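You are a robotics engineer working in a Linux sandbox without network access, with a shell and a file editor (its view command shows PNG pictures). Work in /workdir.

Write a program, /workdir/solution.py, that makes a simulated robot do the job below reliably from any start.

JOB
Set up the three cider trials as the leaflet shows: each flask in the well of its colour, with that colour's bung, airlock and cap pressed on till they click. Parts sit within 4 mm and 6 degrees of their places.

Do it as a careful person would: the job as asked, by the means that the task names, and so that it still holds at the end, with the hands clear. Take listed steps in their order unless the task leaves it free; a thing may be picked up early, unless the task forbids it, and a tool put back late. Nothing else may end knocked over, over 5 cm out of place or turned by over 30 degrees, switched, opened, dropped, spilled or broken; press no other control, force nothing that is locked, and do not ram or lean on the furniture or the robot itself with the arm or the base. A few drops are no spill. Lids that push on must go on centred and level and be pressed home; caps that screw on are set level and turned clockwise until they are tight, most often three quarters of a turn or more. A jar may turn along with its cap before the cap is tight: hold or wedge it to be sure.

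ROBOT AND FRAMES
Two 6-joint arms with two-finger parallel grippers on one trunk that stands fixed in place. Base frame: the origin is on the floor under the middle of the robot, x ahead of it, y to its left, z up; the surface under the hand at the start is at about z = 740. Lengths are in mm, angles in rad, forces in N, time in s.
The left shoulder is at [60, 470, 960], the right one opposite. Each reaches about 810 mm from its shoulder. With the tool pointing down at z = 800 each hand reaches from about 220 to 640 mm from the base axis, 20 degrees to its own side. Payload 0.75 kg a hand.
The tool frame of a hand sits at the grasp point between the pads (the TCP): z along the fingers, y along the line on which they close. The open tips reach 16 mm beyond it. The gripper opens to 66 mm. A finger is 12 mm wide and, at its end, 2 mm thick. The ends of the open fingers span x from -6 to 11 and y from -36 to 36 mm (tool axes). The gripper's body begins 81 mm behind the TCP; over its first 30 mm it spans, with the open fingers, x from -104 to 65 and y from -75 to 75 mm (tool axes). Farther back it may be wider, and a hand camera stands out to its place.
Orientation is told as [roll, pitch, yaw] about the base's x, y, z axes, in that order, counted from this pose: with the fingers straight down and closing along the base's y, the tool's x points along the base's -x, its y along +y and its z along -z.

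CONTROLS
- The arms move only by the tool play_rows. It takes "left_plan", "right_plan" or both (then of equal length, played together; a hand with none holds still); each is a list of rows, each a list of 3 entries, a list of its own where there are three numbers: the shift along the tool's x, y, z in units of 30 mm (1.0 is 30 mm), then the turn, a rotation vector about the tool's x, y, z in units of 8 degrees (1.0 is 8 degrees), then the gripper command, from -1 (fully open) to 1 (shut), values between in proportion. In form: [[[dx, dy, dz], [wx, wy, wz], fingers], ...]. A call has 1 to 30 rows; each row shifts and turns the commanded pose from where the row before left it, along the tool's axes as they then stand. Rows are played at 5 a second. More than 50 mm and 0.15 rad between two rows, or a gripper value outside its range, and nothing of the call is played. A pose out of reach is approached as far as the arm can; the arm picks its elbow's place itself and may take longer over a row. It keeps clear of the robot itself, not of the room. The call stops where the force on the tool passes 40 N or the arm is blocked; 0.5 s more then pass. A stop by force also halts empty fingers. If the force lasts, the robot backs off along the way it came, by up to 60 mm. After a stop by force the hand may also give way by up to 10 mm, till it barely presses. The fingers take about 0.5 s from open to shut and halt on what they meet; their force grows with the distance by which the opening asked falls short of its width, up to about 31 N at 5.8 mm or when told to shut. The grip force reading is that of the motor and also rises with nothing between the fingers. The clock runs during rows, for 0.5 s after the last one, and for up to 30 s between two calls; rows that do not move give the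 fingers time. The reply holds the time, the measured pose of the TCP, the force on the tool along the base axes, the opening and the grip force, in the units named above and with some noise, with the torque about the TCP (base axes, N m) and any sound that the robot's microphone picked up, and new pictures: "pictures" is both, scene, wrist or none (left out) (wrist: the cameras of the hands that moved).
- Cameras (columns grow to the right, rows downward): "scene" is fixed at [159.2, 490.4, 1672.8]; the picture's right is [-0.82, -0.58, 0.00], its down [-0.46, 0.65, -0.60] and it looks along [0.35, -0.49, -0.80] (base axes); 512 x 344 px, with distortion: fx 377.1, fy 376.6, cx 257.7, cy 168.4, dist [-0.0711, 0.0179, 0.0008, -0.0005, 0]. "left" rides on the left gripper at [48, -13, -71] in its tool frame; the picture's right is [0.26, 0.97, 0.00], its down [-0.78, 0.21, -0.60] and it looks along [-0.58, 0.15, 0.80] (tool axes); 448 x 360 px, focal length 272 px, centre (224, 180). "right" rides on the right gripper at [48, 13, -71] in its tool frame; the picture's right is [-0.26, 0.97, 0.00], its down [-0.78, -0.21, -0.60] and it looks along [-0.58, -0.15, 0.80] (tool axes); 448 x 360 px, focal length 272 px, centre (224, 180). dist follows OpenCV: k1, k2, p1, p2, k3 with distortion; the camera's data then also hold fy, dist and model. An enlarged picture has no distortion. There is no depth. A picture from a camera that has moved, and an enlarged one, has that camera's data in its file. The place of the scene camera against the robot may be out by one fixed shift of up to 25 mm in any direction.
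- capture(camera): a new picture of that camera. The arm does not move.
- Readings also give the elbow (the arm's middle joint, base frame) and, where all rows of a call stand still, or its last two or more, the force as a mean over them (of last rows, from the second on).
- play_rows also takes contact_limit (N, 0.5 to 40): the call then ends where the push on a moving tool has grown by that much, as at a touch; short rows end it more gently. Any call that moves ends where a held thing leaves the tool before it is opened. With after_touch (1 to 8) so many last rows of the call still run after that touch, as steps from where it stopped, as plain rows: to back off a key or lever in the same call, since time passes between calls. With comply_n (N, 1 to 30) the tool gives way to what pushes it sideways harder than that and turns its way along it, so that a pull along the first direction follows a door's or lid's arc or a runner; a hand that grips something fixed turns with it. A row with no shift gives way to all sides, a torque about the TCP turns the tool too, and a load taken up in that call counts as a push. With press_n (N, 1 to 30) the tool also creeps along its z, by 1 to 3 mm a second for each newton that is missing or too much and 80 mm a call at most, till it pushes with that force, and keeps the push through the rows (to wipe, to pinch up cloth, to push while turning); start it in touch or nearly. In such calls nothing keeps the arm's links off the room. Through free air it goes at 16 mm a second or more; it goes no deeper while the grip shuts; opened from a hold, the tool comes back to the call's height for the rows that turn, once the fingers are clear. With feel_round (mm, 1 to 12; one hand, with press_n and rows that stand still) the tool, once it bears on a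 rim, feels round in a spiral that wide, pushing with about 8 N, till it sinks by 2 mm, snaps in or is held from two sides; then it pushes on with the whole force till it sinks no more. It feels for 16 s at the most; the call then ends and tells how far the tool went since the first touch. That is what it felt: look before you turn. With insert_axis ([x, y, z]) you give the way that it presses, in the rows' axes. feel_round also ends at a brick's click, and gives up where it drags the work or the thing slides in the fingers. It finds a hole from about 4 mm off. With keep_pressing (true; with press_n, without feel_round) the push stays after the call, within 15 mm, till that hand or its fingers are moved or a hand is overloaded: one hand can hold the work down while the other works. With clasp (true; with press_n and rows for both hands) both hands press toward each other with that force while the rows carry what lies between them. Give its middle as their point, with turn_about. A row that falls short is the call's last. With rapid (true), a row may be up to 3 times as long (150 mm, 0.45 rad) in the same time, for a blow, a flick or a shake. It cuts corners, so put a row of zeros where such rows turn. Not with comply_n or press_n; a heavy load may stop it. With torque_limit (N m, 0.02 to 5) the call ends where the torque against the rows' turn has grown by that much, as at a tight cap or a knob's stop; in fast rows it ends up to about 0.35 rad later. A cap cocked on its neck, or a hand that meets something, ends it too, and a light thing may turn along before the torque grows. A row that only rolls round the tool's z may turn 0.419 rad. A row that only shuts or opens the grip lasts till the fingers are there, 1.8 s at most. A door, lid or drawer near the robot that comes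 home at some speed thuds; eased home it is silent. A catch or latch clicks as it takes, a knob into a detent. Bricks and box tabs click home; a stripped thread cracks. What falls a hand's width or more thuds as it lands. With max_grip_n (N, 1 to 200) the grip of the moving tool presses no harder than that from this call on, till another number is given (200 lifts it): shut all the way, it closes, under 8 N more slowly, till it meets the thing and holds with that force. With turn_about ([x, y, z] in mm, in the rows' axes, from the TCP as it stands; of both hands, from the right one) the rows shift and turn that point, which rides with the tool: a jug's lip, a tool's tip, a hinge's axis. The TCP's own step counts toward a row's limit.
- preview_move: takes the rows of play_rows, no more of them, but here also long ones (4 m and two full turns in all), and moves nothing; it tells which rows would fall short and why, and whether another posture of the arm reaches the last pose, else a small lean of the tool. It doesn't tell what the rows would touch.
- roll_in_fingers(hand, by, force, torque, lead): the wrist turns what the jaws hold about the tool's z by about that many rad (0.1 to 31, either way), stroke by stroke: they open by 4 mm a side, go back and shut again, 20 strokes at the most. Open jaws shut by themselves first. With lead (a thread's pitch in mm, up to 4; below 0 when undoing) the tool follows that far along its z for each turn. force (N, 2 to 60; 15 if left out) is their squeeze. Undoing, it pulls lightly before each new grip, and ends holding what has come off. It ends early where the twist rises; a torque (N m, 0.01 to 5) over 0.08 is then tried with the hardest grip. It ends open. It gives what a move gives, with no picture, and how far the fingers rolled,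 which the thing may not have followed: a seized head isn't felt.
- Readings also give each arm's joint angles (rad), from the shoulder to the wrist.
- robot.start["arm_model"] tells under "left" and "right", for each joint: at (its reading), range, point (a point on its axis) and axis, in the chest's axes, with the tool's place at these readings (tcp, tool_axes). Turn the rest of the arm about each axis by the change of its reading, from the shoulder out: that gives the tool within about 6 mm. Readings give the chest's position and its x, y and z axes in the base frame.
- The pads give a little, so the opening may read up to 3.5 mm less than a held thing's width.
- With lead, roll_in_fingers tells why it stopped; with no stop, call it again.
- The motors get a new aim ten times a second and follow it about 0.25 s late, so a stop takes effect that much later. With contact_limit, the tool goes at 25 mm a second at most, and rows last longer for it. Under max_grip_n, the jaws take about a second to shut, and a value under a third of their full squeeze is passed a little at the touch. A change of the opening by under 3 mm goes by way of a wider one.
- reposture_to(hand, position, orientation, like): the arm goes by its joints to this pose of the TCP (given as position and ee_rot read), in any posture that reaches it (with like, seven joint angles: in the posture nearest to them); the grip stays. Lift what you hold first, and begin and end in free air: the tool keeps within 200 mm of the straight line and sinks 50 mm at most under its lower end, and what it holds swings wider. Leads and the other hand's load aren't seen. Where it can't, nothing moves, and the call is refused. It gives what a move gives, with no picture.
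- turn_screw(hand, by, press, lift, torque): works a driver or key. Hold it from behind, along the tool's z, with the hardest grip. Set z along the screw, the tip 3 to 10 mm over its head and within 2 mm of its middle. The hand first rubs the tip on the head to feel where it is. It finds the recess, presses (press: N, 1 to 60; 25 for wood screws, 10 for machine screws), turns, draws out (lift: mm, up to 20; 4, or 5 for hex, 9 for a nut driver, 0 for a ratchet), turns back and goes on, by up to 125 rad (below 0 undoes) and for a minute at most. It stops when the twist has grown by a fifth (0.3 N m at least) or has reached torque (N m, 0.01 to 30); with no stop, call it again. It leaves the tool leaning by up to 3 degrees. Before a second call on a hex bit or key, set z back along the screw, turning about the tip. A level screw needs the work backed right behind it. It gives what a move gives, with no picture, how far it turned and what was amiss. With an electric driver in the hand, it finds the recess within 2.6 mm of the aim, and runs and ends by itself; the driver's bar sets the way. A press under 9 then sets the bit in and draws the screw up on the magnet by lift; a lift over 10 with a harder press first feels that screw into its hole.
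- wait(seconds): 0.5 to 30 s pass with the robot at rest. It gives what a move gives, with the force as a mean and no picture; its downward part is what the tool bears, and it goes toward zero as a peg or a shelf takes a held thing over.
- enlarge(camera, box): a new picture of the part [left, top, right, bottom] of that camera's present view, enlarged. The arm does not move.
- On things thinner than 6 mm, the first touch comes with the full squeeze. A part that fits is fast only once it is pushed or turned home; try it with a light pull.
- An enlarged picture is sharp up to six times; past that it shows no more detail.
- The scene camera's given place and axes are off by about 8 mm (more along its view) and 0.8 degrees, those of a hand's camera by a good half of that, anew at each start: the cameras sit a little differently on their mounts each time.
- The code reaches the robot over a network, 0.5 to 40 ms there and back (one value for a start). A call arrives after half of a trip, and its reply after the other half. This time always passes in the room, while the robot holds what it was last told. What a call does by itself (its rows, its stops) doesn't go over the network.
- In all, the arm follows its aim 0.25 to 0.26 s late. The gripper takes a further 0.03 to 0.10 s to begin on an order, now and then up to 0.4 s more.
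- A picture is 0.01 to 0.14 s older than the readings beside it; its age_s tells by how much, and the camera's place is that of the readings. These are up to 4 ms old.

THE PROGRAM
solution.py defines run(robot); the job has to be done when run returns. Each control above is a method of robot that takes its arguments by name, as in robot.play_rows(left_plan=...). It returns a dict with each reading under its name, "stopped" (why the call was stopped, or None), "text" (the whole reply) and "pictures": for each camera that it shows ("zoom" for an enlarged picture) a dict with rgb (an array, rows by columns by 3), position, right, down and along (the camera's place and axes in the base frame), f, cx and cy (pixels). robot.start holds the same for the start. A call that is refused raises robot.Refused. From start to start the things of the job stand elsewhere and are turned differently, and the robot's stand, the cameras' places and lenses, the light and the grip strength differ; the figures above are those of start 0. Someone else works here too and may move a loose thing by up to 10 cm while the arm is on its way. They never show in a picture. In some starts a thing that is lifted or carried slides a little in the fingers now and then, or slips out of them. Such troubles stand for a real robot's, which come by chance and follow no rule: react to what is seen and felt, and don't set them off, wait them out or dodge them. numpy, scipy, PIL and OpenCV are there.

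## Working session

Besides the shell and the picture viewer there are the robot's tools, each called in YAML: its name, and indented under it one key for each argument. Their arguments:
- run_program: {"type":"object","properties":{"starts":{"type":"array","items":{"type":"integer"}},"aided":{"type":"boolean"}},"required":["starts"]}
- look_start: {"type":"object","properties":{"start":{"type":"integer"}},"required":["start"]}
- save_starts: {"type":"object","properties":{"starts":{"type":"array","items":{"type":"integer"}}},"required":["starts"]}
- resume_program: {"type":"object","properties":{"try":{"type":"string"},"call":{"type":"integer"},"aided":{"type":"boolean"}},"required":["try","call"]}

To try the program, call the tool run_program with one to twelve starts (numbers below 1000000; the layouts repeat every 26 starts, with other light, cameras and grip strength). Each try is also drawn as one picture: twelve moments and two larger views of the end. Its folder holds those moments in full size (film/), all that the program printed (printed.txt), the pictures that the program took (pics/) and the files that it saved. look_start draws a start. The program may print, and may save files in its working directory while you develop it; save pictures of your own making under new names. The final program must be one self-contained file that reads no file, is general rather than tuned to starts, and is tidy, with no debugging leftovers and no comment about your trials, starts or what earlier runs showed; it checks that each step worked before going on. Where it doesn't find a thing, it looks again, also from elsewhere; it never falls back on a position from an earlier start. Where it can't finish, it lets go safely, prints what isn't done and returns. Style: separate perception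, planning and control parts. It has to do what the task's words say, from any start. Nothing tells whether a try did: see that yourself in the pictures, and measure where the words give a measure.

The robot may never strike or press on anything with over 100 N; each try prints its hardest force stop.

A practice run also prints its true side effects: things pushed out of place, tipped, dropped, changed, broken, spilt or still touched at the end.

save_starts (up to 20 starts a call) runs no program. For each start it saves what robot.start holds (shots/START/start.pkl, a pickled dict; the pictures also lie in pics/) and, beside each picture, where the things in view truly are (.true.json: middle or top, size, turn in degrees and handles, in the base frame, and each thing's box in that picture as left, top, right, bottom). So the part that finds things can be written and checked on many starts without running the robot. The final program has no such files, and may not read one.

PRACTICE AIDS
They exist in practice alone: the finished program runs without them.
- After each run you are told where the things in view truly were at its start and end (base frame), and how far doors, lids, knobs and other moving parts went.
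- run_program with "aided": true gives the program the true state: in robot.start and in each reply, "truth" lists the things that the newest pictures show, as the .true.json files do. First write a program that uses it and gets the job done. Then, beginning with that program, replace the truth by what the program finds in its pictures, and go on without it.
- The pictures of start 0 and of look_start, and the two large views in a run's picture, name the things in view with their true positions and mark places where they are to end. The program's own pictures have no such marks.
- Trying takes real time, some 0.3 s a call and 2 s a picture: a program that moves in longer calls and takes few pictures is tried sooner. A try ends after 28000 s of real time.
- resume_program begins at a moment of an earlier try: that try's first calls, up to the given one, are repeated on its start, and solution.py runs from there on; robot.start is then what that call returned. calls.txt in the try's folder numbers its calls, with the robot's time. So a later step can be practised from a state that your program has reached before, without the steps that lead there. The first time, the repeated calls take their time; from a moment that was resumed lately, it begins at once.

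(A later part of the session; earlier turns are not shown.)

```bash
cd /workdir; cat src/a_geometry.py; cat src/c_world.py
```

```text
"""Sets up the three cider trials: flasks into their wells, then bungs, airlocks and caps.

The parts of this file, in order:
  geometry    poses, convex solids, the shapes of the things and of the hand, arm kinematics
  perception  outlines found in the hand cameras' pictures, and a filter that estimates from
              them where the things are and how far the arms' readings are off
  planning    grasps, places to set a thing down, viewpoints and collision-free paths
  control     arm moves with friction fed forward, grips and presses
  job         the leaflet's steps, each one checked before the next

Lengths are in mm, angles in rad, forces in N. A pose is a 4 x 4 matrix.
"""
import contextlib
import functools
import itertools
import re
from dataclasses import dataclass, field

import cv2
import numpy as np
from scipy import ndimage
from scipy.sparse.csgraph import dijkstra
from scipy.spatial import ConvexHull
from scipy.spatial.transform import Rotation

# ======================================================================================
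# Geometry
# ======================================================================================

DEG = np.pi / 180
UP = np.array([0.0, 0.0, 1.0])
GRAVITY = 9.81
TABLE = 740.0
TABLE_AREA = ((190.0, 860.0), (-720.0, 720.0))
HANDS = ("left", "right")
SIDE = {"left": 1, "right": -1}
COLOURS = ("green", "red", "blue")
FINGERS_DOWN = np.diag([-1.0, 1.0, -1.0])
FULL_OPENING = 66.0


def other(hand):
    return HANDS[1 - HANDS.index(hand)]


def norm(vector):
    return float(np.linalg.norm(vector))


def rotation(vector):
    return cv2.Rodrigues(np.asarray(vector, float))[0]


def rotation_vector(matrix):
    return Rotation.from_matrix(matrix[:3, :3]).as_rotvec()


def turn_about(axis, angles):
    """Rotation matrices about a coordinate axis."""
    i, j = (axis + 1) % 3, (axis + 2) % 3
    matrices = np.zeros(np.shape(angles) + (3, 3))
    matrices[..., axis, axis] = 1
    matrices[..., i, i] = matrices[..., j, j] = np.cos(angles)
    matrices[..., j, i] = np.sin(angles)
    matrices[..., i, j] = -matrices[..., j, i]
    return matrices


turn_x, turn_y, turn_z = (functools.partial(turn_about, axis) for axis in range(3))


def make_pose(position=np.zeros(3), axes=np.eye(3)):
    pose = np.zeros(np.broadcast_shapes(np.shape(position)[:-1], axes.shape[:-2]) + (4, 4))
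    pose[..., :3, :3], pose[..., :3, 3], pose[..., 3, 3] = axes, position, 1
    return pose


def inverse(pose):
    return make_pose(-pose[:3, :3].T @ pose[:3, 3], pose[:3, :3].T)


def transform(pose, points):
    return points @ pose[:3, :3].T + pose[:3, 3]


def shifted(pose, shift):
    return make_pose(pose[..., :3, 3] + shift, pose[..., :3, :3])


def blend(start, end, share):
    turn = rotation(share * rotation_vector(end @ inverse(start)))
    return make_pose(start[:3, 3] + share * (end[:3, 3] - start[:3, 3]), turn @ start[:3, :3])


def angle_between(a, b):
    return float(np.arctan2(norm(np.cross(a, b)), a @ b))


def shortest_turn(a, b):
    """The rotation that takes direction a to direction b."""
    axis = np.cross(a, b)
    return rotation(axis / max(norm(axis), 1e-9) * angle_between(a, b))


def leaning(azimuth, tilt):
    """Tool axes with the fingers leaning from straight down towards the azimuth."""
    return turn_z(azimuth) @ turn_y(-tilt) @ FINGERS_DOWN


def lying(azimuth):
    """Axes of a thing on its side: z level towards the azimuth, y up."""
    along = np.array([np.cos(azimuth), np.sin(azimuth), 0.0])
    return np.stack([np.cross(UP, along), UP, along], axis=1)


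def azimuth_of(vector):
    return float(np.arctan2(vector[1], vector[0]))


def circle(radius, z, count):
    angles = np.linspace(0, 2 * np.pi, count, endpoint=False)
    return np.stack([radius * np.cos(angles), radius * np.sin(angles), np.full(count, z)], axis=1)


def revolved(profile, count=16):
    return np.vstack([circle(radius, z, count) for radius, z in profile])


def box(xs, ys, zs):
    return np.array(list(itertools.product(xs, ys, zs)), float)


class Solid:
    """A convex body, given by its corners."""

    def __init__(self, corners, planes=None):
        if planes is None:
            planes = np.unique(ConvexHull(corners).equations.round(5), axis=0)
        self.corners, self.planes = corners, planes
        self.centre = corners.mean(axis=0)
        self.radius = np.linalg.norm(corners - self.centre, axis=1).max()
        self.top = corners[:, 2].max()

    def at(self, pose):
        normals = self.planes[:, :3] @ pose[:3, :3].T
        offsets = self.planes[:, 3] - normals @ pose[:3, 3]
        return Solid(transform(pose, self.corners), np.column_stack([normals, offsets]))

    def distance(self, points):
        return (points @ self.planes[:, :3].T + self.planes[:, 3]).max(axis=1)

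    def hides(self, eye, points, margin):
        """Which lines of sight pass through the body grown by the margin."""
        start = self.planes[:, :3] @ eye + self.planes[:, 3] - margin
        slope = (points - eye) @ self.planes[:, :3].T
        crossing = -start / np.where(np.abs(slope) < 1e-9, 1e-9, slope)
        enter = np.where(slope < 0, crossing, 0).max(axis=1)
        leave = np.where(slope >= 0, crossing, 1).min(axis=1)
        return np.maximum(enter, 0) < np.minimum(leave, 1)

    def surface(self, spacing):
        """Points spread over the faces, about the given distance apart."""
        points = [self.corners]
        for a, b, c in self.corners[ConvexHull(self.corners).simplices]:
            steps = int(np.ceil(max(norm(a - b), norm(b - c), norm(c - a)) / spacing * 2))
            points += [[a + (b - a) * i / steps + (c - a) * j / steps]
                       for i in range(steps + 1) for j in range(steps + 1 - i)]
        points = np.vstack(points)
        _, first = np.unique(np.round(points / spacing), axis=0, return_index=True)
        return points[np.union1d(first, np.arange(len(self.corners)))]


class Shape:
    """A kind of thing, with z along its axis from its foot: its body and its coloured parts."""

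    def __init__(self, body, marks=(), height=0.0, width=0.0, mass=0.0):
        self.body = [Solid(corners) for corners in body]
        self.marks = list(marks)
        self.height, self.width, self.mass = height, width, mass
        self.skin = np.vstack([solid.surface(12) for solid in self.body] or [np.zeros((1, 3))])


PLUG, HEAD = [(10.5, 0), (12.4, 6), (12.4, 15)], [(17, 15), (17, 28), (16, 29)]
STEM, COLLAR = [(3, 0), (3.8, 4), (3.8, 14)], [(7.8, 14), (7.8, 30)]
CUP = [(8, 30), (16, 34.5), (16, 76)]
LID = [(19.5, 0), (19.5, 14.5), (18.5, 16)]
BELLY, NECK = [(40, 0), (40, 80), (18, 98)], [(18, 98), (18, 130)]
BAND_RADIUS, BAND_HEIGHTS, FOAM_HEIGHT = 40.2, (35.0, 60.0), 73.0
RING_RADII = (44.3, 50.4)
BLOCK = box((-26, 26), (-10, 10), (-85, 85))
LEAFLET_WIDTH, LEAFLET_HEIGHT, LEAFLET_DEPTH, LEAFLET_LEAN = 420.0, 265.0, 193.0, 27 * DEG
RACK_HEIGHT, RACK_REACH, WELL_DEPTH = 32.5, 58.0, 22.5

SHAPES = {
    "flask": Shape([revolved(BELLY), revolved(NECK)],
                   [revolved([(BAND_RADIUS, z) for z in BAND_HEIGHTS], 36)], 130, 36, 0.5),
    "bung": Shape([revolved(PLUG), revolved(HEAD)],
                  [revolved(PLUG, 36), revolved(HEAD, 36)], 29, 34, 0.02),
    "airlock": Shape([revolved(STEM), revolved(COLLAR), revolved(CUP)],
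                     [revolved(STEM, 24), revolved(COLLAR, 24)], 76, 32, 0.02),
    "cap": Shape([revolved(LID)], [revolved(LID, 36)], 16, 39, 0.01),
    "well": Shape([], [circle(RING_RADII[1], 0, 36)]),
    "stand": Shape([BLOCK], [BLOCK]),
}
PARTS = ("bung", "airlock", "cap")
STACK = ("flask",) + PARTS
REST_HEIGHT = {"flask": 0, "bung": 0, "airlock": 16, "cap": 0, "well": RACK_HEIGHT, "stand": 10}
LYING_KINDS = ("airlock", "stand")
SEAT_HEIGHT = {"flask": -WELL_DEPTH, "bung": 116.5, "airlock": 14.5, "cap": 66.0}
SEAT_DEPTH = {"flask": WELL_DEPTH, "bung": 13.5, "airlock": 14.5, "cap": 10.0}

# The hand in its tool frame. A finger is given from its pad outwards, along +y.
TIP_Z, TIP_X = 14.7, (-0.3, 9.1)
FINGER_END = np.array([(x, y, TIP_Z) for x in TIP_X for y in (-0.35, 2.6)]
                      + [(-12.6, 2.6, -24), (20.5, 2.6, -24), (-12.6, 17.3, -24), (17.5, 17.3, -24)])
FINGER_ROOT = np.vstack([FINGER_END[4:], box((-29, 31), (3, 28), (-50, -58)),
                         box((-24, 24), (3, 26), (-80,))])
FINGER = [Solid(FINGER_END), Solid(FINGER_ROOT)]
HAND_BODY = [Solid(corners) for corners in (
    box((-25, 25), (-75, 75), (-102, -80)),
    box((-28, 28), (-26, 26), (-225, -102)),
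    np.vstack([box((-104, -70), (-25, 25), (-135, -104)), box((-60, -25), (-25, 25), (-146, -120))]),
    np.vstack([box((44, 68), (-27, 27), (-82,)), box((56,), (-27, 27), (-94, -70)),
               box((25,), (-10, 10), (-98, -88))]))]
FINGER_SKIN = np.vstack([FINGER[0].surface(6), FINGER[1].surface(14)])
BODY_SKIN = np.vstack([solid.surface(16) for solid in HAND_BODY])
FOREARM_RADIUS = 38.0


def finger_frames(opening):
    """The frames of the two fingers in the tool frame; the second one is mirrored."""
    return [make_pose([0, side * opening / 2, 0], np.diag([1.0, side, 1.0])) for side in (1, -1)]


def finger_solids(tool, opening):
    return [solid.at(tool @ frame) for frame in finger_frames(opening) for solid in FINGER]


OPEN_HAND_SKIN = np.vstack([transform(frame, FINGER_SKIN) for frame in finger_frames(FULL_OPENING)] + [BODY_SKIN])


class Kinematics:
    """One arm. Joints: waist, shoulder, elbow, forearm roll, wrist pitch, wrist roll."""

    TOOL_AXES = np.array([[0.0, 0, 1], [0, 1, 0], [-1, 0, 0]])
    JOINTS = [0, 1, 3, 4, 5, 6]
    LEAST_WRIST_BEND = 0.22
    LEAST_ELBOW_BEND = 0.26
    MOST_FOREARM_ROLL = 2.0

    def __init__(self, model, chest):
        points = np.array(model["point"]) + chest
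        self.shoulder = points[1]
        upper_arm = points[3] - points[1]
        self.upper, self.fore = norm(upper_arm), norm(points[5] - points[3])
        self.hand = norm(np.array(model["tcp"]) + chest - points[5])
        mirror = np.sign(model["axis"][0][2])
        self.signs = np.array([mirror, 1, 1, mirror, 1, mirror])
        waist, shoulder = self.from_reading(model["at"])[:2]
        self.crank = np.arctan2(upper_arm @ turn_z(waist)[:, 0], upper_arm[2]) - shoulder
        ranges = np.sort(np.array(model["range"])[self.JOINTS] * self.signs[:, None], axis=1)
        self.low, self.high = ranges[:, 0] + 0.1, ranges[:, 1] - 0.1
        self.low[2], self.low[4] = self.crank + self.LEAST_ELBOW_BEND, self.LEAST_WRIST_BEND
        self.low[3], self.high[3] = -self.MOST_FOREARM_ROLL, self.MOST_FOREARM_ROLL

    def from_reading(self, angles):
        return np.array(angles)[self.JOINTS] * self.signs

    def links(self, q):
        """The elbow, the wrist, the forearm's axes and the tool's pose."""
        waist = turn_z(q[..., 0])
        elbow = self.shoulder + (waist @ turn_y(q[..., 1] + self.crank))[..., 2] * self.upper
        forearm = waist @ turn_y(q[..., 1] + q[..., 2] - np.pi / 2)
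        wrist = elbow + forearm[..., 0] * self.fore
        axes = forearm @ turn_x(q[..., 3]) @ turn_y(q[..., 4]) @ turn_x(q[..., 5]) @ self.TOOL_AXES
        return elbow, wrist, forearm, make_pose(wrist + axes[..., 2] * self.hand, axes)

    def forward(self, q):
        return self.links(q)[3]

    def solve(self, tools):
        """Joint angles with the elbow up and the wrist bent down; NaN where a pose is too far."""
        to_wrist = tools[..., :3, 3] - tools[..., :3, 2] * self.hand - self.shoulder
        span = np.linalg.norm(to_wrist, axis=-1)
        span = np.where((span > 100) & (span < self.upper + self.fore), span, np.nan)
        bend = np.arccos((span ** 2 - self.upper ** 2 - self.fore ** 2) / (2 * self.upper * self.fore))
        lift = np.arctan2(self.fore * np.sin(bend), self.upper + self.fore * np.cos(bend))
        waist, elbow = np.arctan2(to_wrist[..., 1], to_wrist[..., 0]), bend + self.crank
        shoulder = np.arccos(to_wrist[..., 2] / span) - lift - self.crank
        forearm = turn_z(waist) @ turn_y(shoulder + elbow - np.pi / 2)
        m = np.swapaxes(forearm, -1, -2) @ tools[..., :3, :3] @ self.TOOL_AXES.T
        return np.stack([waist, shoulder, elbow, np.arctan2(m[..., 1, 0], -m[..., 2, 0]),
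                         np.arccos(np.clip(m[..., 0, 0], -1, 1)), np.arctan2(m[..., 0, 1], m[..., 0, 2])], axis=-1)

    def allows(self, q, slack=0.0):
        """Whether postures keep clear of the joints' ends and of singularities."""
        return np.all((q >= self.low - slack) & (q <= self.high + slack), axis=-1)

    def strain(self, q, pressing):
        """How ill postures suit fine work: stretched, near a singularity, or soft in the forearm's roll."""
        stretched = np.maximum(0.6 - (q[..., 2] - self.crank), 0) / 0.34
        straight_wrist = np.maximum(0.5 - q[..., 4], 0) / 0.28
        sway = np.abs(np.sin(q[..., 3]) * np.sin(q[..., 4]))
        return (0.6 * stretched ** 2 + 0.6 * straight_wrist ** 2 + (4 if pressing else 0.5) * sway
                + 0.2 * q[..., 3] ** 2 + 0.05 * q[..., 5] ** 2)

    def efforts(self, postures, lever=200):
        """How far the hand moves from each posture to the next; a turn counts as at the end of the lever."""
        tools = self.forward(postures)
        cosines = ((tools[1:, ..., :3, :3] * tools[:-1, ..., :3, :3]).sum(axis=(-1, -2)) - 1) / 2
        shifts = np.linalg.norm(np.diff(tools[..., :3, 3], axis=0), axis=-1)
        return np.maximum(shifts, lever * np.arccos(cosines.clip(-1, 1)))

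    def effort(self, a, b):
        return self.efforts(np.linspace(a, b, 4)).sum(axis=0)

    def gravity(self, q, load):
        """Rough torques (N m) of the arm's weight and of a load (kg) about the joints."""
        elbow, wrist, forearm, tool = self.links(q)
        masses = [(0.8, (self.shoulder + elbow) / 2), (0.7, (elbow + wrist) / 2),
                  (0.8, tool[..., :3, 3] - 120 * tool[..., :3, 2]), (load, tool[..., :3, 3])]
        joints = [(forearm[..., 1], self.shoulder, 0), (forearm[..., 1], elbow, 1),
                  (forearm[..., 0], wrist, 2), ((forearm @ turn_x(q[..., 3]))[..., 1], wrist, 2)]
        torques = np.zeros(q.shape)
        for j, (axis, pivot, first) in enumerate(joints, start=1):
            lever = sum(mass * (centre - pivot) for mass, centre in masses[first:])
            torques[..., j] = GRAVITY / 1000 * (lever[..., 0] * axis[..., 1] - lever[..., 1] * axis[..., 0])
        return torques

    def forearm_solid(self, q):
        elbow, _, forearm, _ = self.links(q)
        sides = (-FOREARM_RADIUS, FOREARM_RADIUS)
        return Solid(transform(make_pose(elbow, forearm), box((-40, self.fore), sides, sides)))


class Filter:
    """An iterated Kalman filter over blocks of numbers."""

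    def __init__(self):
        self.x, self.cov = np.zeros(0), np.zeros((0, 0))

    def add(self, spread):
        block = np.arange(len(self.x), len(self.x) + len(spread))
        self.x = np.pad(self.x, (0, len(spread)))
        self.cov = np.pad(self.cov, (0, len(spread)))
< truncated lines 346-542 >
...e) for solid in thing.shape.body]

    def rack(self):
        wells = [self.pose(well)[:3, 3] for well in self.known("well")]
        if len(wells) < 2:
            return []
        axes = turn_z(azimuth_of(wells[-1] - wells[-2]))
        sides = (-RACK_REACH, RACK_REACH)
        around = box(sides, sides, (-RACK_HEIGHT, -1.5)) @ axes.T
        return [Solid(np.vstack([well * [1, 1, 0] + (TABLE + RACK_HEIGHT) * UP + around for well in wells]))]

    def furniture(self):
        return self.rack() + ([self.leaflet] if self.leaflet else [])

    def ledges(self):
        """What a small part may rest on besides the table."""
        return self.rack() + [solid for stand in self.known("stand") for solid in self.solids_of(stand)]

    def floor_under(self, kind, pose):
        """The height of what a thing in that pose seems to rest on."""
        middle = transform(pose, UP * SHAPES[kind].height / 2)
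        floors = [ledge.top for ledge in self.ledges() if kind in PARTS
                  and ledge.distance(np.array([[*middle[:2], ledge.top - 1]]))[0] < 8]
        return min([TABLE] + floors, key=lambda floor: abs(floor + REST_HEIGHT[kind] - pose[2, 3]))

    def arm_solids(self, hand):
        arm = self.arms[hand]
        return (finger_solids(arm.tool(), arm.state.opening) + [solid.at(arm.tool()) for solid in HAND_BODY]
                + [arm.kinematics.forearm_solid(arm.state.q)])

    def scene_for(self, thing, hand):
        """What may hide the thing from a hand's camera, but for that hand's own fingers."""
        solids = self.arm_solids(other(hand)) + (self.furniture() if thing.kind != "well" else [])
        marks = []
        for neighbour in self.known():
            if neighbour is not thing:
                solids += self.solids_of(neighbour)
                if neighbour.colour == thing.colour and neighbour.kind not in ("well", "flask"):
                    marks += [transform(self.pose(neighbour), mark) for mark in neighbour.shape.marks]
        return Scene(solids, marks)

    def with_fingers(self, scene, hand, tool=None):
        arm = self.arms[hand]
        fingers = finger_solids(arm.tool() if tool is None else tool, arm.state.opening)
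        return Scene(scene.solids + fingers, scene.same_colour)

    # ---- changes of place

    def carry_over(self, thing, place, source, active, spread):
        """Gives the thing the source's pose, and an uncertainty that follows the source's."""
        base = source(self.estimate.x)

        def change(x):
            after = source(x)
            return np.concatenate([after[:3, 3] - base[:3, 3], rotation_vector(inverse(base) @ after)[:2]])

        self.estimate.derive(thing.numbers, change, active, spread)
        thing.place, thing.base = place, base

    def loosen(self, thing, changes):
        """Allows for independent changes of a thing's pose, one in each row."""
        self.estimate.cov[np.ix_(thing.numbers, thing.numbers)] += changes.T @ changes

    def may_have_slid(self, thing, shift, turn):
        """A held thing can slide along the pads and swing about the line between them."""
        swing = turn * np.append(np.cross([0, 1, 0], self.local_pose(thing)[:3, 3]), [0, 1])
        self.loosen(thing, np.vstack([np.diag([shift, 0, shift, 0, 0]), swing]))

    def may_have_shifted(self, colour):
        """A flask has some play in its well."""
        self.loosen(self.things["flask", colour], np.diag([1.0, 1.0, 0, 0.1 * DEG, 0.1 * DEG]))

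    def grasped(self, thing, hand):
        """The fingers have shut on the thing: they centre it and set its axis square to them."""
        arm = self.arms[hand]
        before = inverse(arm.tool()) @ self.pose(thing)
        spin = make_pose(axes=turn_z(np.arctan2(-before[1, 0], before[1, 1])))
        self.carry_over(thing, hand, lambda x: inverse(arm.tool(x)) @ self.pose(thing, x) @ spin,
                        np.union1d(arm.numbers, thing.numbers), [0.7, 10, 0.7, 0.3, 1.5 * DEG])
        self.estimate.update(lambda x: self.local_pose(thing, x)[1, 2:] / [0.6 * DEG, 0.4], thing.numbers)

    def released(self, thing, place):
        """The thing has been let go of where the hand held it, on the table or on its stack."""
        pose = self.pose(thing)
        spin = make_pose(axes=turn_z(np.arctan2(-pose[2, 0], pose[2, 1]) if is_lying(pose) else 0.0))
        self.carry_over(thing, place, lambda x: self.pose(thing, x) @ spin, self.numbers(thing),
                        [2, 2, 3, 3 * DEG, 3 * DEG])
        thing.trust = 2
        if not thing.is_fast:
            height = TABLE + REST_HEIGHT[thing.kind] if place == "table" else self.seat(thing)[2, 3]
            tipping = [2] if is_lying(pose) else [0, 1]
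            self.estimate.update(lambda x: np.append(self.pose(thing, x)[2, tipping] / (0.2 * DEG),
                                                     (self.pose(thing, x)[2, 3] - height) / 0.6), thing.numbers)

    def heard_click(self):
        for part in filter(None, map(self.held_by, HANDS)):
            if part.kind in PARTS and norm(self.off_seat(part)) < SEAT_DEPTH[part.kind] + 5:
                part.clicked = True

    def lost(self, thing):
        thing.last_seen, thing.place, thing.clicked = self.pose(thing)[:3, 3], None, False
        thing.last_seen[2] = TABLE

    # ---- pictures

    @contextlib.contextmanager
    def looking_back(self):
        """Lets the arms be put where they were for earlier pictures, and brings them back after."""
        now = {hand: arm.state for hand, arm in self.arms.items()}
        yield
        self.recall(now)

    def recall(self, states):
        for hand, state in states.items():
            self.arms[hand].take(state)

    def review(self, pictures, things=None):
        with self.looking_back():
            for picture in pictures:
                self.recall(picture.states)
                self.observe(picture, things)

    def calibrate_camera(self, pictures):
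        """Finds a camera's colour cast, and its place on the hand from the fingers, which stay dark."""
        first, arm = pictures[0], self.arms[pictures[0].hand]
        arm.gains = white_balance([picture.rgb for picture in pictures])
        darkest = cv2.GaussianBlur(np.max([p.rgb for p in pictures], axis=(0, 3)) / np.float32(255), (0, 0), 0.6)
        before = self.estimate.x.copy(), self.estimate.cov.copy()
        for reach in (40, 30, 20, 12, 8, 5, 3, 2):
            points, normals, edges = finger_edges(darkest, first, arm.mount(), reach)
            self.estimate.x, self.estimate.cov = before[0].copy(), before[1].copy()
            self.estimate.update(
                lambda x: ((first.project(arm.mount(x), points) - edges) * normals).sum(axis=1) / (0.3 * reach),
                arm.mounting)

    def locate_leaflet(self, pictures):
        shots = []
        with self.looking_back():
            for picture in pictures:
                self.recall(picture.states)
                shots.append((picture, self.arms[picture.hand].camera()))
        self.leaflet = find_leaflet(triangulate(shots))

    def fuse(self, thing, sighting, picture, gate):
        """Takes a sighting into the filter. An outline's errors are far from independent."""
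        arm, count = self.arms[picture.hand], len(sighting.points)
        noise = np.hypot(0.5, 0.25 * sighting.scale) * np.sqrt(max(count / 12, 1))
        swelling = np.hypot(0.4, 0.25 * sighting.scale)
        common = 1 - 1 / np.sqrt(1 + count * (swelling / noise) ** 2)
        turn = self.pose(thing)[:3, :3].T @ sighting.pose[:3, :3]
        points = sighting.points @ (shortest_turn(turn[:, 2], UP) @ turn).T

        def residuals(x):
            pixels = picture.project(arm.camera(x), transform(self.pose(thing, x), points))
            off = ((pixels - sighting.edges) * sighting.normals).sum(axis=1)
            return (off - common * off.mean()) / noise

        return self.estimate.update(residuals, np.union1d(arm.numbers, self.numbers(thing)), gate)

    def spread_in(self, thing, picture):
        """How far the thing may be from where the picture's camera expects it."""
        arm, pose = self.arms[picture.hand], self.pose(thing)
        camera = arm.camera()

        def change(x):
            seen = camera @ inverse(arm.camera(x)) @ self.pose(thing, x)
            return np.concatenate([seen[:3, 3] - pose[:3, 3], rotation_vector(inverse(pose) @ seen)[:2]])

        active = np.union1d(arm.numbers, self.numbers(thing))
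        slopes = self.estimate.slopes(change, active, self.estimate.x)[1]
        return np.sqrt(np.diag(slopes @ self.estimate.cov[np.ix_(active, active)] @ slopes.T))

    def share_in_sight(self, thing, hand, tool=None, lens=None, scene=None):
        """How much of a thing's outline a hand's camera should see."""
        arm = self.arms[hand]
        camera = (arm.tool() if tool is None else tool) @ arm.mount()
        scene = self.with_fingers(scene or self.scene_for(thing, hand), hand, tool)
        return outline(thing.kind, self.pose(thing), lens or arm.lens, camera, scene)[2].mean()

    def track(self, thing, picture):
        """The thing's outline near where it should be, or None."""
        spread = 1.5 * self.spread_in(thing, picture) + [1, 1, 1, 0.01, 0.01]
        scene = self.with_fingers(self.scene_for(thing, picture.hand), picture.hand)
        sighting = fit_outline(thing.kind, thing.colour, self.pose(thing), spread, np.clip(2 * spread[:3].max(), 4, 20),
                               picture, self.arms[picture.hand].camera(), scene)
        return sighting if sighting and sighting.match > LEAST_MATCH[thing.kind] and sighting.in_sight > 0.25 else None

    def fits_in(self, thing, pose):
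        """Whether a thing could lie there without cutting into anything that is as sure to be there."""
        if thing.kind == "well":
            return on_table(pose[:3, 3])
        skin = transform(pose, thing.shape.skin)
        neighbours = self.known("flask") if thing.kind == "flask" else self.known()
        solids = self.furniture() + [solid for neighbour in neighbours if neighbour is not thing
                                     for solid in self.solids_of(neighbour)]
        return on_table(pose[:3, 3]) and all(solid.distance(skin).min() > -7 for solid in solids)

    def candidates(self, thing, picture):
        """Sightings, good or poor, of what may be the thing anywhere on the table; the best first."""
        arm = self.arms[picture.hand]
        camera, scene = arm.camera(), self.with_fingers(self.scene_for(thing, picture.hand), picture.hand)
        mask = picture.masks[thing.colour].copy()
        for mark in scene.same_colour + (
                [solid.corners for solid in self.rack()] if thing.kind == "stand" else []):
            if np.all((mark - camera[:3, 3]) @ camera[:3, 2] > 20):
                corners = picture.project(camera, mark)
                cv2.fillConvexPoly(mask, corners[hull_order(corners)].astype(np.int32), 0)
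        guesses = (template_guesses if thing.kind in ("well", "stand") else blob_guesses)(thing.kind, mask, picture, camera)
        for ledge in self.ledges() if thing.kind in PARTS else ():
            guesses += [guess for guess in blob_guesses(thing.kind, mask, picture, camera, ledge.top)
                        if self.floor_under(thing.kind, guess) == ledge.top]
        doubt = 3 if thing.kind == "well" else 1
        reach = {"flask": 20, "stand": 14, "airlock": 7}.get(thing.kind, 10)
        sightings = []
        for guess in guesses:
            spread = resting_spread(guess, 20, 4 * doubt, 1.5 * DEG * doubt)
            sighting = fit_outline(thing.kind, thing.colour, guess, spread, reach, picture, camera, scene)
            if not sighting or not self.fits_in(thing, sighting.pose):
                continue
            if thing.kind in ("bung", "cap") and top_has_hole(sighting, picture, camera) is (thing.kind == "cap"):
                continue
            if thing.kind == "flask" and not shows_foam(sighting, picture, camera):
                continue
            sightings.append(sighting)
        return sorted(sightings, key=lambda sighting: -sighting.score)

    def discover(self, thing, sighting, picture):
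        """Takes a thing as resting on the table where it was sighted."""
        if thing.place == "table" and angle_between(sighting.pose[:3, 2], self.pose(thing)[:3, 2]) < 0.3:
            if self.fuse(thing, sighting, picture, gate=25):
                return True
        floor = self.floor_under(thing.kind, sighting.pose)
        thing.place = "table"
        thing.base = resting_pose(thing.kind, sighting.pose[:3, 3], azimuth_of(sighting.pose[:3, 2]), floor)
        height, tilt = (1.0, 2 * DEG) if thing.kind == "airlock" or floor > TABLE else (0.4, 0.2 * DEG)
        if is_lying(thing.base) != is_lying(sighting.pose):
            thing.base, height = make_pose(sighting.pose[:3, 3]), 5.0
        self.estimate.fade(thing.numbers, 0.0, resting_spread(thing.base, 30, height, tilt))
        if not self.fuse(thing, sighting, picture, gate=40):
            self.lost(thing)
            return False
        thing.trust = 0
        for neighbour in self.known(*PARTS) if thing.kind == "flask" else ():
            if neighbour.place == "table" and not self.fits_in(neighbour, self.pose(neighbour)):
                self.lost(neighbour)
        return True

    def observe(self, picture, things=None):
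        """Updates what the picture shows; tells for each thing if it was seen, missing or out of sight (None)."""
        picture.sort_colours(self.arms[picture.hand].gains)
        things = list(self.things.values()) if things is None else things
        result, doubtful = dict.fromkeys(things), [thing for thing in things if not thing.place]
        for thing in [thing for thing in things if thing.place]:
            expected = self.share_in_sight(thing, picture.hand, lens=picture)
            if expected < 0.3:
                continue
            sighting = self.track(thing, picture)
            if sighting and self.fuse(thing, sighting, picture, gate=40):
                result[thing] = True
            elif expected > 0.6:
                result[thing] = False
                if thing.place == "table":
                    doubtful.append(thing)
        for thing in doubtful:
            found = next((sighting for sighting in self.candidates(thing, picture) if sighting.convincing), None)
            if found:
                result[thing] = self.discover(thing, found, picture)
        for thing, seen in result.items():
            if seen is not None and thing.place:
                thing.trust = min(thing.trust + (1 if seen else -1), 3)
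                if thing.trust <= 0 and thing.place == "table":
                    self.lost(thing)
        return result


def read_pose(reply, hand):
    axes = Rotation.from_euler("xyz", reply[f"{hand}_ee_rot"]).as_matrix() @ FINGERS_DOWN
    return make_pose(reply[f"{hand}_position"], axes)
```

```bash
cd /workdir; cat src/d_planning.py
```

```text
# ======================================================================================
# Planning
# ======================================================================================

ROBOT_BODY = [Solid(box((-300, 185), (-700, 700), (600, 838)))] + [
    Solid(box((-60, 150), (y - 90, y + 90), (800, 1030))) for y in (-470, 470)]
STRAY_FLASK = Solid(revolved([(140, 0), (140, SHAPES["flask"].height)]))
FINGER_GAP = 7.0
EASY_TORQUE, MOST_TORQUE = 10.8, 11.8
TIP_CENTRE = np.array([np.mean(TIP_X), 0, TIP_Z])


class Room:
    """The table and a set of solids to keep clear of."""

    ENOUGH = 60.0

    def __init__(self, solids):
        self.solids = solids
        self.lows = np.array([solid.corners.min(axis=0) for solid in self.solids])
        self.highs = np.array([solid.corners.max(axis=0) for solid in self.solids])

    def gap(self, points, enough=ENOUGH):
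        """The least distance of the points from the solids, up to what is enough."""
        lows, highs, least = self.lows - enough, self.highs + enough, enough
        for i in np.nonzero(np.all((lows < points.max(axis=0)) & (highs > points.min(axis=0)), axis=1))[0]:
            near = points[np.all((points > lows[i]) & (points < highs[i]), axis=1)]
            least = self.solids[i].distance(near).min(initial=least)
        return least

    def clearance(self, kinematics, q, opening, load=()):
        """How free an arm is; the farther a part is from the fingertips, the more room it asks for."""
        elbow, wrist, _, tool = kinematics.links(q)
        fingers = np.vstack([transform(tool @ frame, FINGER_SKIN) for frame in finger_frames(opening)])
        body = transform(tool, BODY_SKIN)
        gaps = [self.gap(fingers), fingers[:, 2].min() - TABLE + 8,
                self.gap(body) - 4, body[:, 2].min() - TABLE - 4,
                self.gap(np.linspace((elbow + wrist) / 2, wrist, 6), 2 * self.ENOUGH) - FOREARM_RADIUS - 8]
        if len(load):
            carried = transform(tool, load)
            gaps += [self.gap(carried), carried[:, 2].min() - TABLE]
        return min(gaps)


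@dataclass(eq=False)
class Grip:
    """The tool's pose in a round thing's frame, up to a spin about the thing's axis."""
    pose: np.ndarray
    width: float
    cost: float
    for_pressing: bool


def grips_on(width, floor, overshoot, tilts, for_pressing=True, flips=(0,), cost=0.0):
    """Grips whose fingertips end at the floor's height and reach a little past the axis."""
    grips = []
    for tilt, flip in itertools.product(np.array(tilts) * DEG, flips):
        axes = leaning(0, tilt) @ turn_z(flip * np.pi)
        tip = np.array([overshoot, 0, np.ptp(TIP_X) / 2]) * np.sin(tilt) + UP * floor
        grips.append(Grip(make_pose(tip - axes @ TIP_CENTRE, axes), width, cost, for_pressing))
    return grips


GRIPS = {
    "flask": grips_on(36, 104, 12, range(0, 61, 5)),
    "bung": grips_on(34, 19, 7, range(0, 56, 5)),
    "cap": grips_on(39, 3.5, 7, range(0, 56, 5)),
    "airlock": (grips_on(32, 44, 9, range(10, 91, 5), flips=(0, 1))
                + grips_on(32, 58, 9, range(100, 141, 10), False, (0, 1))
                + grips_on(15.6, 17, 4.5, (70, 80, 90), False, (0, 1), cost=1.5)),
}


@dataclass
class Stance:
    """A hand holding a thing at one place, and how wide it can open there."""
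    hand: str
    grip: Grip
    pose: np.ndarray
    tool: np.ndarray
    q: np.ndarray
    opening: float
    cost: float


class Site:
    """A place of a thing, with the best stance there for each hand and grip."""

    LEAST_CLEARANCE, GOOD_CLEARANCE = 2.0, 10.0

    def __init__(self, world, kind, pose, room, pressing=False, side_leans=range(-45, 46, 9), grips=None):
        self.world, self.kind, self.room, self.grips = world, kind, room, grips or GRIPS[kind]
        spins = np.array(side_leans) - 90 if is_lying(pose) else np.arange(0, 360, 7.5)
        self.poses = pose @ make_pose(axes=turn_z(spins * DEG))
        self.tools = self.poses @ np.array([grip.pose for grip in self.grips])[:, None]
        self.rise = 45.0 + (WELL_DEPTH if kind == "flask" else 0)
        self.postures, self.costs, self.stances = {}, {}, {}
        for hand, arm in world.arms.items():
            q, above = arm.posture(self.tools), arm.posture(shifted(self.tools, UP * self.rise))
            cost = arm.kinematics.strain(q, pressing) + 0.5 * np.abs(q - above).max(axis=-1)
            cost += 0.8 * self.tools[..., 2, 1] ** 2 / 0.25 + 0.5 * (1 - self.tools[..., 2, 2] ** 2) * (1 + pressing)
            cost += np.array([grip.cost if grip.for_pressing or not pressing else np.inf
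                              for grip in self.grips])[:, None]
            if kind == "flask":
                torque = arm.kinematics.gravity(q, SHAPES[kind].mass)[..., 1]
                cost += np.where(pressing & (torque > MOST_TORQUE), np.inf, (torque - EASY_TORQUE).clip(0) ** 2)
            self.postures[hand], self.costs[hand] = q, np.nan_to_num(cost, nan=np.inf, posinf=np.inf)

    def bounds(self, hand):
        return self.costs[hand].min(axis=1)

    def stance(self, hand, index):
        if (hand, index) not in self.stances:
            best = None
            for spin in np.argsort(self.costs[hand][index]):
                if self.costs[hand][index, spin] >= (best.cost if best else np.inf):
                    break
                stance = self.tried(hand, index, spin)
                if stance and (best is None or stance.cost < best.cost):
                    best = stance
            self.stances[hand, index] = best
        return self.stances[hand, index]

    def tried(self, hand, index, spin):
        arm, grip, tool = self.world.arms[hand], self.grips[index], self.tools[index, spin]
        q = self.postures[hand][index, spin]

        def clearance(opening):
            lowest = min(transform(tool @ frame, FINGER_END)[:, 2].min() for frame in finger_frames(opening))
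            least = self.room.clearance(arm.kinematics, q, opening) if lowest > TABLE + 1.5 else -np.inf
            for height in (20, self.rise) if least > self.LEAST_CLEARANCE else ():
                above = arm.kinematics.solve(shifted(tool, UP * height))
                least = min(least, self.room.clearance(arm.kinematics, above, opening))
            return least

        narrow = grip.width + 2 * FINGER_GAP
        least = clearance(narrow)
        if least < self.LEAST_CLEARANCE:
            return None
        opening = FULL_OPENING if clearance(FULL_OPENING) > min(least, self.GOOD_CLEARANCE) - 0.5 else narrow
        tight = max(self.GOOD_CLEARANCE - least, 0) / (self.GOOD_CLEARANCE - self.LEAST_CLEARANCE)
        cost = self.costs[hand][index, spin] + 2 * tight ** 2
        return Stance(hand, grip, self.poses[spin], tool, q, opening, cost)


@dataclass
class Transfer:
    """One hand takes a thing at one place and brings it to another."""
    take: Stance
    bring: Stance
    final: bool = False

    @property
    def cost(self):
        return self.take.cost + self.bring.cost


def transfer_bounds(source, target):
    return sorted((bound, hand, index) for hand in HANDS
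                  for index, bound in enumerate(source.bounds(hand) + target.bounds(hand)))


def best_transfer(source, target, limit=np.inf):
    best = None
    for bound, hand, index in transfer_bounds(source, target):
        if bound >= (best.cost if best else limit):
            break
        take = source.stance(hand, index)
        bring = take and target.stance(hand, index)
        if bring and take.cost + bring.cost < (best.cost if best else limit):
            best = Transfer(take, bring)
    return best


class Roadmap:
    """Finds a short free path for one arm, through raised postures or, if need be, through random ones."""

    MARGIN = 24.0
    HEIGHTS = (870, 930, 990, 1050, 1110)

    def __init__(self, world, hand, room, goal):
        self.world, self.room, self.arm = world, room, world.arms[hand]
        self.kinematics, self.held, self.load = self.arm.kinematics, world.held_by(hand), world.carried_skin(hand)
        self.nodes, self.legs = [self.kinematics.solve(self.arm.tool()), goal], {}
        self.ends = [(self.kinematics.forward(q)[:3, 3], self.clearance(q)) for q in self.nodes]

    def clearance(self, q):
        return self.room.clearance(self.kinematics, q, self.arm.state.opening, self.load)

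    def is_free(self, q):
        """Near its ends a path may be as tight as they are."""
        position = self.kinematics.forward(q)[:3, 3]
        return self.clearance(q) >= min(self.MARGIN, *(gap - 2 + 0.2 * norm(position - at) for at, gap in self.ends))

    def upright(self, postures):
        """The postures, turned about the tool so that a held flask stands upright."""
        if not self.held or self.held.kind != "flask":
            return postures
        tools, axis = self.kinematics.forward(postures), self.world.local_pose(self.held)[:3, 2]
        for tool in tools:
            tool[:3, :3] = shortest_turn(tool[:3, :3] @ axis, UP) @ tool[:3, :3]
        return self.kinematics.solve(tools)

    def add(self, postures):
        postures = self.upright(np.reshape(postures, (-1, 6)))
        self.nodes += [q for q in postures[self.kinematics.allows(postures)] if self.is_free(q)]

    def raised(self, q):
        """The posture at greater heights, drawn in as far as it must be."""
        tool, inward = self.kinematics.forward(q), -turn_z(q[0])[:, 0] * np.arange(0, 200, 20)[:, None]
        for height in self.HEIGHTS:
            postures = self.arm.posture(shifted(tool, inward + UP * (height - tool[2, 3])))
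            if height > tool[2, 3] + 25:
                yield from postures[np.abs(postures - q).max(axis=1) < 1.3][:1]

    def free_leg(self, a, b):
        """Postures from one to the other by the joints; None if the arm cannot go that way."""
        leg = np.vstack([a, self.upright(np.linspace(a, b, int(self.kinematics.effort(a, b) / 20) + 2)[1:])])
        if self.held and self.held.kind == "flask":
            torques = self.kinematics.gravity(leg, self.held.shape.mass)[:, 1]
            if not (self.kinematics.allows(leg[1:], slack=0.1).all() and np.abs(np.diff(leg, axis=0)).max() < 0.4
                    and torques.max() < max(MOST_TORQUE, torques[0], torques[-1]) + 0.1):
                return None
        return leg if all(map(self.is_free, leg[1:-1])) else None

    def search(self):
        """Tries the shortest path that is left, again and again, till all its legs are free."""
        nodes = np.array(self.nodes)
        lengths = self.kinematics.effort(*np.broadcast_arrays(nodes[:, None], nodes)) + 40
        while True:
            distances, following = dijkstra(lengths.T, indices=1, return_predecessors=True)
            if np.isinf(distances[0]):
                return None
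            node, legs = 0, []
            while node != 1:
                pair = node, following[node]
                if pair not in self.legs:
                    self.legs[pair] = self.free_leg(*nodes[list(pair)])
                if self.legs[pair] is None:
                    lengths[pair] = lengths[pair[::-1]] = np.inf
                    break
                legs.append(self.legs[pair])
                node = pair[1]
            else:
                return legs

    def path(self):
        start, goal = self.nodes
        if np.isnan(self.nodes).any():
            return None
        self.add([q for anchor in (start, (start + goal) / 2, goal) for q in self.raised(anchor)])
        if legs := self.search():
            return legs
        random = np.random.default_rng(0)
        for spread, anchor in itertools.product((0.12, 0.3), (start, (start + goal) / 2, goal)):
            self.add(anchor + random.normal(0, spread, (20, 6)))
        return self.search()


class Planner:
    """Decides, from the world model alone, how things are taken, where they go and how to look."""

    RELAY_COST = 2.0

    def __init__(self, world):
        self.world = world

    def room(self, without=(), arm=None):
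        """The furniture, the things that no hand holds, and an arm if one is named."""
        solids = ROBOT_BODY + self.world.furniture() + (self.world.arm_solids(arm) if arm else [])
        for thing in self.world.known():
            if thing not in without and (thing.place not in HANDS or thing.place == arm):
                solids += self.world.solids_of(thing)
        for flask in (self.world.things["flask", colour] for colour in COLOURS):
            if not flask.place and flask.last_seen is not None:
                solids.append(STRAY_FLASK.at(make_pose(flask.last_seen)))
        return Room(solids)

    def later_room(self, thing):
        """The room as it may be when the thing's turn has come, with the stacks built that high."""
        solids = ROBOT_BODY + self.world.furniture()
        for neighbour in self.world.known("stand", *STACK):
            if neighbour is not thing:
                level = STACK.index(neighbour.kind) if neighbour.kind in STACK else np.inf
                if level <= STACK.index(thing.kind):
                    solids += self.world.solids_of(neighbour, self.world.seat(neighbour))
                if level >= STACK.index(thing.kind) and neighbour.place == "table":
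                    solids += self.world.solids_of(neighbour)
        return Room(solids)

    # ---- taking things to their places

    def seat_site(self, thing, room):
        return Site(self.world, thing.kind, self.world.seat(thing), room, pressing=True)

    def free_spots(self, thing, room):
        """Resting poses on the table in front of the rack and beside it, well clear of all else."""
        middle = self.world.pose(self.world.things["well", "green"])[:3, 3]
        azimuths = np.arange(0, 2 * np.pi, 30 * DEG) if thing.kind in LYING_KINDS else [0.0]
        step = 50 if thing.kind in LYING_KINDS else 30
        for x, y in itertools.product(np.arange(270, middle[0] + 100, step), middle[1] + np.arange(-420, 421, step)):
            for azimuth in azimuths:
                pose = resting_pose(thing.kind, (x, y), azimuth)
                gap = room.gap(transform(pose, thing.shape.skin))
                if gap > 14:
                    yield pose, max(40 - gap, 0) / 26

    def relay(self, thing, source, seat, now, later, limit):
        """The first leg of the best way by a spot on the table, and the cost of both legs."""
        options = []
        for pose, crowding in self.free_spots(thing, Room(now.solids + later.solids)):
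            spot = Site(self.world, thing.kind, pose, now, side_leans=[0])
            bound = transfer_bounds(source, spot)[0][0] + transfer_bounds(spot, seat)[0][0] + crowding
            options.append((bound, crowding, pose, spot))
        best = None
        for bound, crowding, pose, spot in sorted(options, key=lambda option: option[0])[:60]:
            if bound >= limit - (0.3 if best else 0):
                break
            first = best_transfer(source, spot, limit - crowding)
            again = first and Site(self.world, thing.kind, pose, later, side_leans=[0])
            second = first and best_transfer(again, seat, limit - crowding - first.cost)
            if second:
                best, limit = first, first.cost + second.cost + crowding
        return best, limit

    def next_transfer(self, thing):
        """The thing's way to its seat, or to a spot on the table from which that way is better."""
        room = self.room(without=[thing])
        source, seat = Site(self.world, thing.kind, self.world.pose(thing), room), self.seat_site(thing, room)
        direct = best_transfer(source, seat)
        limit = direct.cost - self.RELAY_COST if direct else np.inf
        detour = limit > 1.5 and self.relay(thing, source, seat, room, room, limit)[0]
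        if direct and not detour:
            direct.final = True
        return detour or direct

    def early_transfer(self, thing):
        """A move to a better spot for a part that will be hard to take once the stacks stand."""
        now, later = self.room(without=[thing]), self.later_room(thing)
        at_present, then = (Site(self.world, thing.kind, self.world.pose(thing), room) for room in (now, later))
        seat = self.seat_site(thing, later)
        direct = best_transfer(then, seat)
        limit = direct.cost - self.RELAY_COST if direct else np.inf
        return limit > 1.5 and self.relay(thing, at_present, seat, now, later, limit)[0]

    def stance_with(self, thing, pose, pressing=False):
        """The best stance at the pose for a thing as it is held, or None."""
        hand = thing.place
        grip = Grip(inverse(self.world.local_pose(thing)), self.world.arms[hand].state.opening + 2, 0.0, True)
        site = Site(self.world, thing.kind, pose, self.room(), pressing, range(0, 360, 5), [grip])
        return site.stance(hand, 0)

    def put_away(self, thing):
        """A stance in which a held thing can be left on the table, near to where it is; or None."""
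        here = self.world.pose(thing)[:3, 3]
        spots = sorted(self.free_spots(thing, self.room()), key=lambda spot: norm(spot[0][:3, 3] - here) + 200 * spot[1])
        return next(filter(None, (self.stance_with(thing, pose) for pose, _ in spots)), None)

    # ---- paths

    def drawn_in(self, flask):
        """Where a hand must first slide a flask that stands too far out for the shoulder to lift it; or None."""
        arm, room = self.world.arms[flask.place], self.room()
        tool, skin = shifted(arm.tool(), 3 * UP), self.world.carried_skin(flask.place)
        inward = azimuth_of(arm.kinematics.shoulder - tool[:3, 3])
        for length, turn in itertools.product(range(0, 161, 10), np.array([0, 25, -25, 50, -50]) * DEG):
            way = shifted(tool, np.outer(np.linspace(0.3, 1, 4) * length, turn_z(inward + turn)[:, 0]))
            if arm.kinematics.gravity(arm.kinematics.solve(way[-1]), flask.shape.mass)[1] < MOST_TORQUE - 0.1:
                if length == 0 or all(room.gap(transform(pose, skin)) > 5 for pose in way):
                    return way[-1] if length else None
        return None

    def route(self, hand, goal):
        """The legs of a free path to the goal, or None."""
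        return Roadmap(self.world, hand, self.room(arm=other(hand)), goal).path()

    def parking(self, hand):
        tool = make_pose([330, 500 * SIDE[hand], 1060], leaning(0, 0))
        return self.world.arms[hand].kinematics.solve(tool)

    def is_clear(self, hand):
        arm = self.world.arms[hand]
        q = arm.kinematics.solve(arm.tool())
        return self.room().clearance(arm.kinematics, q, arm.state.opening, self.world.carried_skin(hand)) > 16

    def in_the_way(self, hand, q, other_arm=None):
        """Whether the other arm is close to this posture of the hand."""
        other_arm = other_arm or Room(self.world.arm_solids(other(hand)))
        elbow, wrist, _, tool = self.world.arms[hand].kinematics.links(q)
        return min(other_arm.gap(transform(tool, OPEN_HAND_SKIN)),
                   other_arm.gap(np.linspace(elbow, wrist, 8), 100) - FOREARM_RADIUS) < 50

    # ---- looking

    def views_of(self, hand, centre, distance):
        """Poses of the tool with the centre in the camera's view, and the lines of sight."""
        azimuth, tilt, flip, aim, length = (values.ravel() for values in np.meshgrid(
            np.arange(0, 360, 15) * DEG, np.arange(-30, 61, 15) * DEG, (0, np.pi),
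            np.array([18, 33, 46]) * DEG, distance * np.array([0.85, 1, 1.3, 1.7, 2.2])))
        axes = turn_z(azimuth) @ turn_y(-tilt) @ FINGERS_DOWN @ turn_z(flip)
        eye = self.world.arms[hand].mount()[:3, 3]
        local = np.column_stack([-np.sin(aim), np.full(len(aim), -eye[1] / 110), np.cos(aim)])
        sight_lines = np.einsum("nij,nj->ni", axes, local) * length[:, None]
        tools = make_pose(centre - sight_lines - axes @ eye, axes)
        reached = np.isfinite(self.world.arms[hand].posture(tools)[:, 0])
        return tools[reached], sight_lines[reached]

    def rough_shares(self, thing, scene, eyes):
        """About how much of a thing the scene lets one see from each eye."""
        marks = np.vstack(thing.shape.marks)
        probes = transform(self.world.pose(thing), marks[np.linspace(0, len(marks) - 1, 9).astype(int)])
        return 1 - np.mean([np.any([solid.hides(probe, eyes, 0) for solid in scene.solids], axis=0)
                            for probe in probes], axis=0)

    def path_to_view(self, hand, things, near=None, across=None, elevations=(15, 75), distance=150):
        """A path to a posture from which the hand's camera sees the things, or None: close to the posture
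        near, from about the given distance, and if it can, square to the level direction across."""
        world, arm = self.world, self.world.arms[hand]
        centre = np.mean([world.mark_centre(thing) for thing in things], axis=0)
        tools, sight_lines = self.views_of(hand, centre, distance)
        postures, lengths = arm.posture(tools), np.linalg.norm(sight_lines, axis=1)
        elevation = np.arcsin(-sight_lines[:, 2] / lengths) / DEG
        cost = 0.3 * np.abs(postures - (arm.state.q if near is None else near)) @ [2, 2, 2, 1, 1, 0.7]
        cost += 0.3 * arm.kinematics.strain(postures, False) + 0.7 * lengths / distance
        cost += np.maximum(elevations[0] - elevation, elevation - elevations[1]).clip(0) / 8
        if across is not None:
            cost += 5 * (sight_lines @ across / lengths) ** 2

        def with_shares(cost, shares):
            return cost + 5 * np.sum(np.maximum(0.9 - np.array(shares), 0), axis=0)

        scenes = [world.scene_for(thing, hand) for thing in things]
        hopes = with_shares(cost, [self.rough_shares(*pair, centre - sight_lines) for pair in zip(things, scenes)])
        room, other_arm = self.room(), Room(world.arm_solids(other(hand)))
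        free = (i for i in np.argsort(hopes) if not self.in_the_way(hand, postures[i], other_arm)
                and room.clearance(arm.kinematics, postures[i], arm.state.opening) > 18)
        views = []
        for i in itertools.islice(free, 120):
            shares = [world.share_in_sight(thing, hand, tools[i], scene=scene) for thing, scene in zip(things, scenes)]
            if min(shares) > 0.35:
                views.append((with_shares(cost[i], shares), i))
            if len(views) > 20:
                break
        paths = (self.route(hand, postures[i]) for _, i in sorted(views)[:8])
        return next(filter(None, paths), None)

    def window(self, hand, points):
        """The part of the camera's view to enlarge for these points, or None if that gains little."""
        arm = self.world.arms[hand]
        pixels = arm.lens.project(arm.camera(), points).clip(0, arm.lens.size)
        half = max((np.ptp(pixels, axis=0) / arm.lens.size).max(), 1 / 6) * arm.lens.size / 2
        if half[0] > 0.35 * arm.lens.size[0]:
            return None
        middle = ((pixels.min(axis=0) + pixels.max(axis=0)) / 2).clip(half, arm.lens.size - half)
        return [int(round(value)) for value in (*(middle - half), *(middle + half))]


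class Search:
    """Chooses views of the table by the chance that they show the things that are missing."""

    CELLS = box(np.arange(215, 800, 25), np.arange(-675, 676, 25), (TABLE + 20,))

    def __init__(self, planner, things):
        self.planner, self.world = planner, planner.world
        self.chances = {}
        for thing in things:
            chance = np.ones(len(self.CELLS))
            if thing.base is not None:
                chance += 100 * np.exp(-0.5 * (np.linalg.norm(self.CELLS - thing.last_seen, axis=1) / 90) ** 2)
            self.chances[thing] = np.outer((0, 1) if thing.kind == "flask" else (1, 0.2), chance / chance.sum())
        self.views = []
        for hand, arm in self.world.arms.items():
            for x, y, z, turn, tilt in itertools.product(
                    range(240, 561, 80), range(-20, 621, 80), (1000, 1060), (-50, -25, 0, 25, 50), (-15, 5, 25)):
                position = np.array([x, y * SIDE[hand], z])
                azimuth = azimuth_of(position - arm.kinematics.shoulder) + turn * DEG
                tool = make_pose(position, leaning(azimuth, tilt * DEG))
                q = arm.posture(tool)
                if arm.kinematics.strain(q, False) < 1.2:
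                    self.views.append((hand, q, self.quality(hand, tool, [])))

    def quality(self, hand, tool, solids):
        """How well each cell is seen from above, as small parts need, and from the side, as flasks do."""
        arm = self.world.arms[hand]
        camera = tool @ arm.mount()
        eye = camera[:3, 3]
        seen = arm.lens.contains(arm.lens.project(camera, self.CELLS), 25)
        for solid in finger_solids(tool, FULL_OPENING) + solids:
            seen[seen] = ~solid.hides(eye, self.CELLS[seen], 4)
        distance = np.linalg.norm(self.CELLS - eye, axis=1)
        steepness = (eye[2] - self.CELLS[:, 2]) / distance
        return seen * np.array([np.clip((620 - distance) / 200, 0, 1) * (steepness > 0.55),
                                np.clip((800 - distance) / 250, 0, 1) * np.clip((0.82 - steepness) / 0.1, 0, 1)])

    def next_view(self, hands):
        """The hand and the posture that promise most, or None when little is left to see."""
        chance = sum(chance for thing, chance in self.chances.items() if not thing.place)
        count = sum(not thing.place for thing in self.chances)

        def promise(hand, q, quality):
            return (chance * quality).sum() / count / (1 + 0.12 * np.abs(q - self.world.arms[hand].state.q).sum())

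        room, options = self.planner.room(), []
        for hand, q, _ in sorted((view for view in self.views if view[0] in hands), key=lambda v: -promise(*v))[:40]:
            kinematics = self.world.arms[hand].kinematics
            if room.clearance(kinematics, q, FULL_OPENING) > 25:
                options.append((hand, q, self.quality(hand, kinematics.forward(q), room.solids[len(ROBOT_BODY):])))
        best = max(options, key=lambda option: promise(*option), default=None)
        if best is None or promise(*best) < 0.004:
            return None
        self.views = [view for view in self.views if view[1] is not best[1]]
        for chance in self.chances.values():
            chance *= 1 - 0.75 * best[2]
        return best[:2]
```

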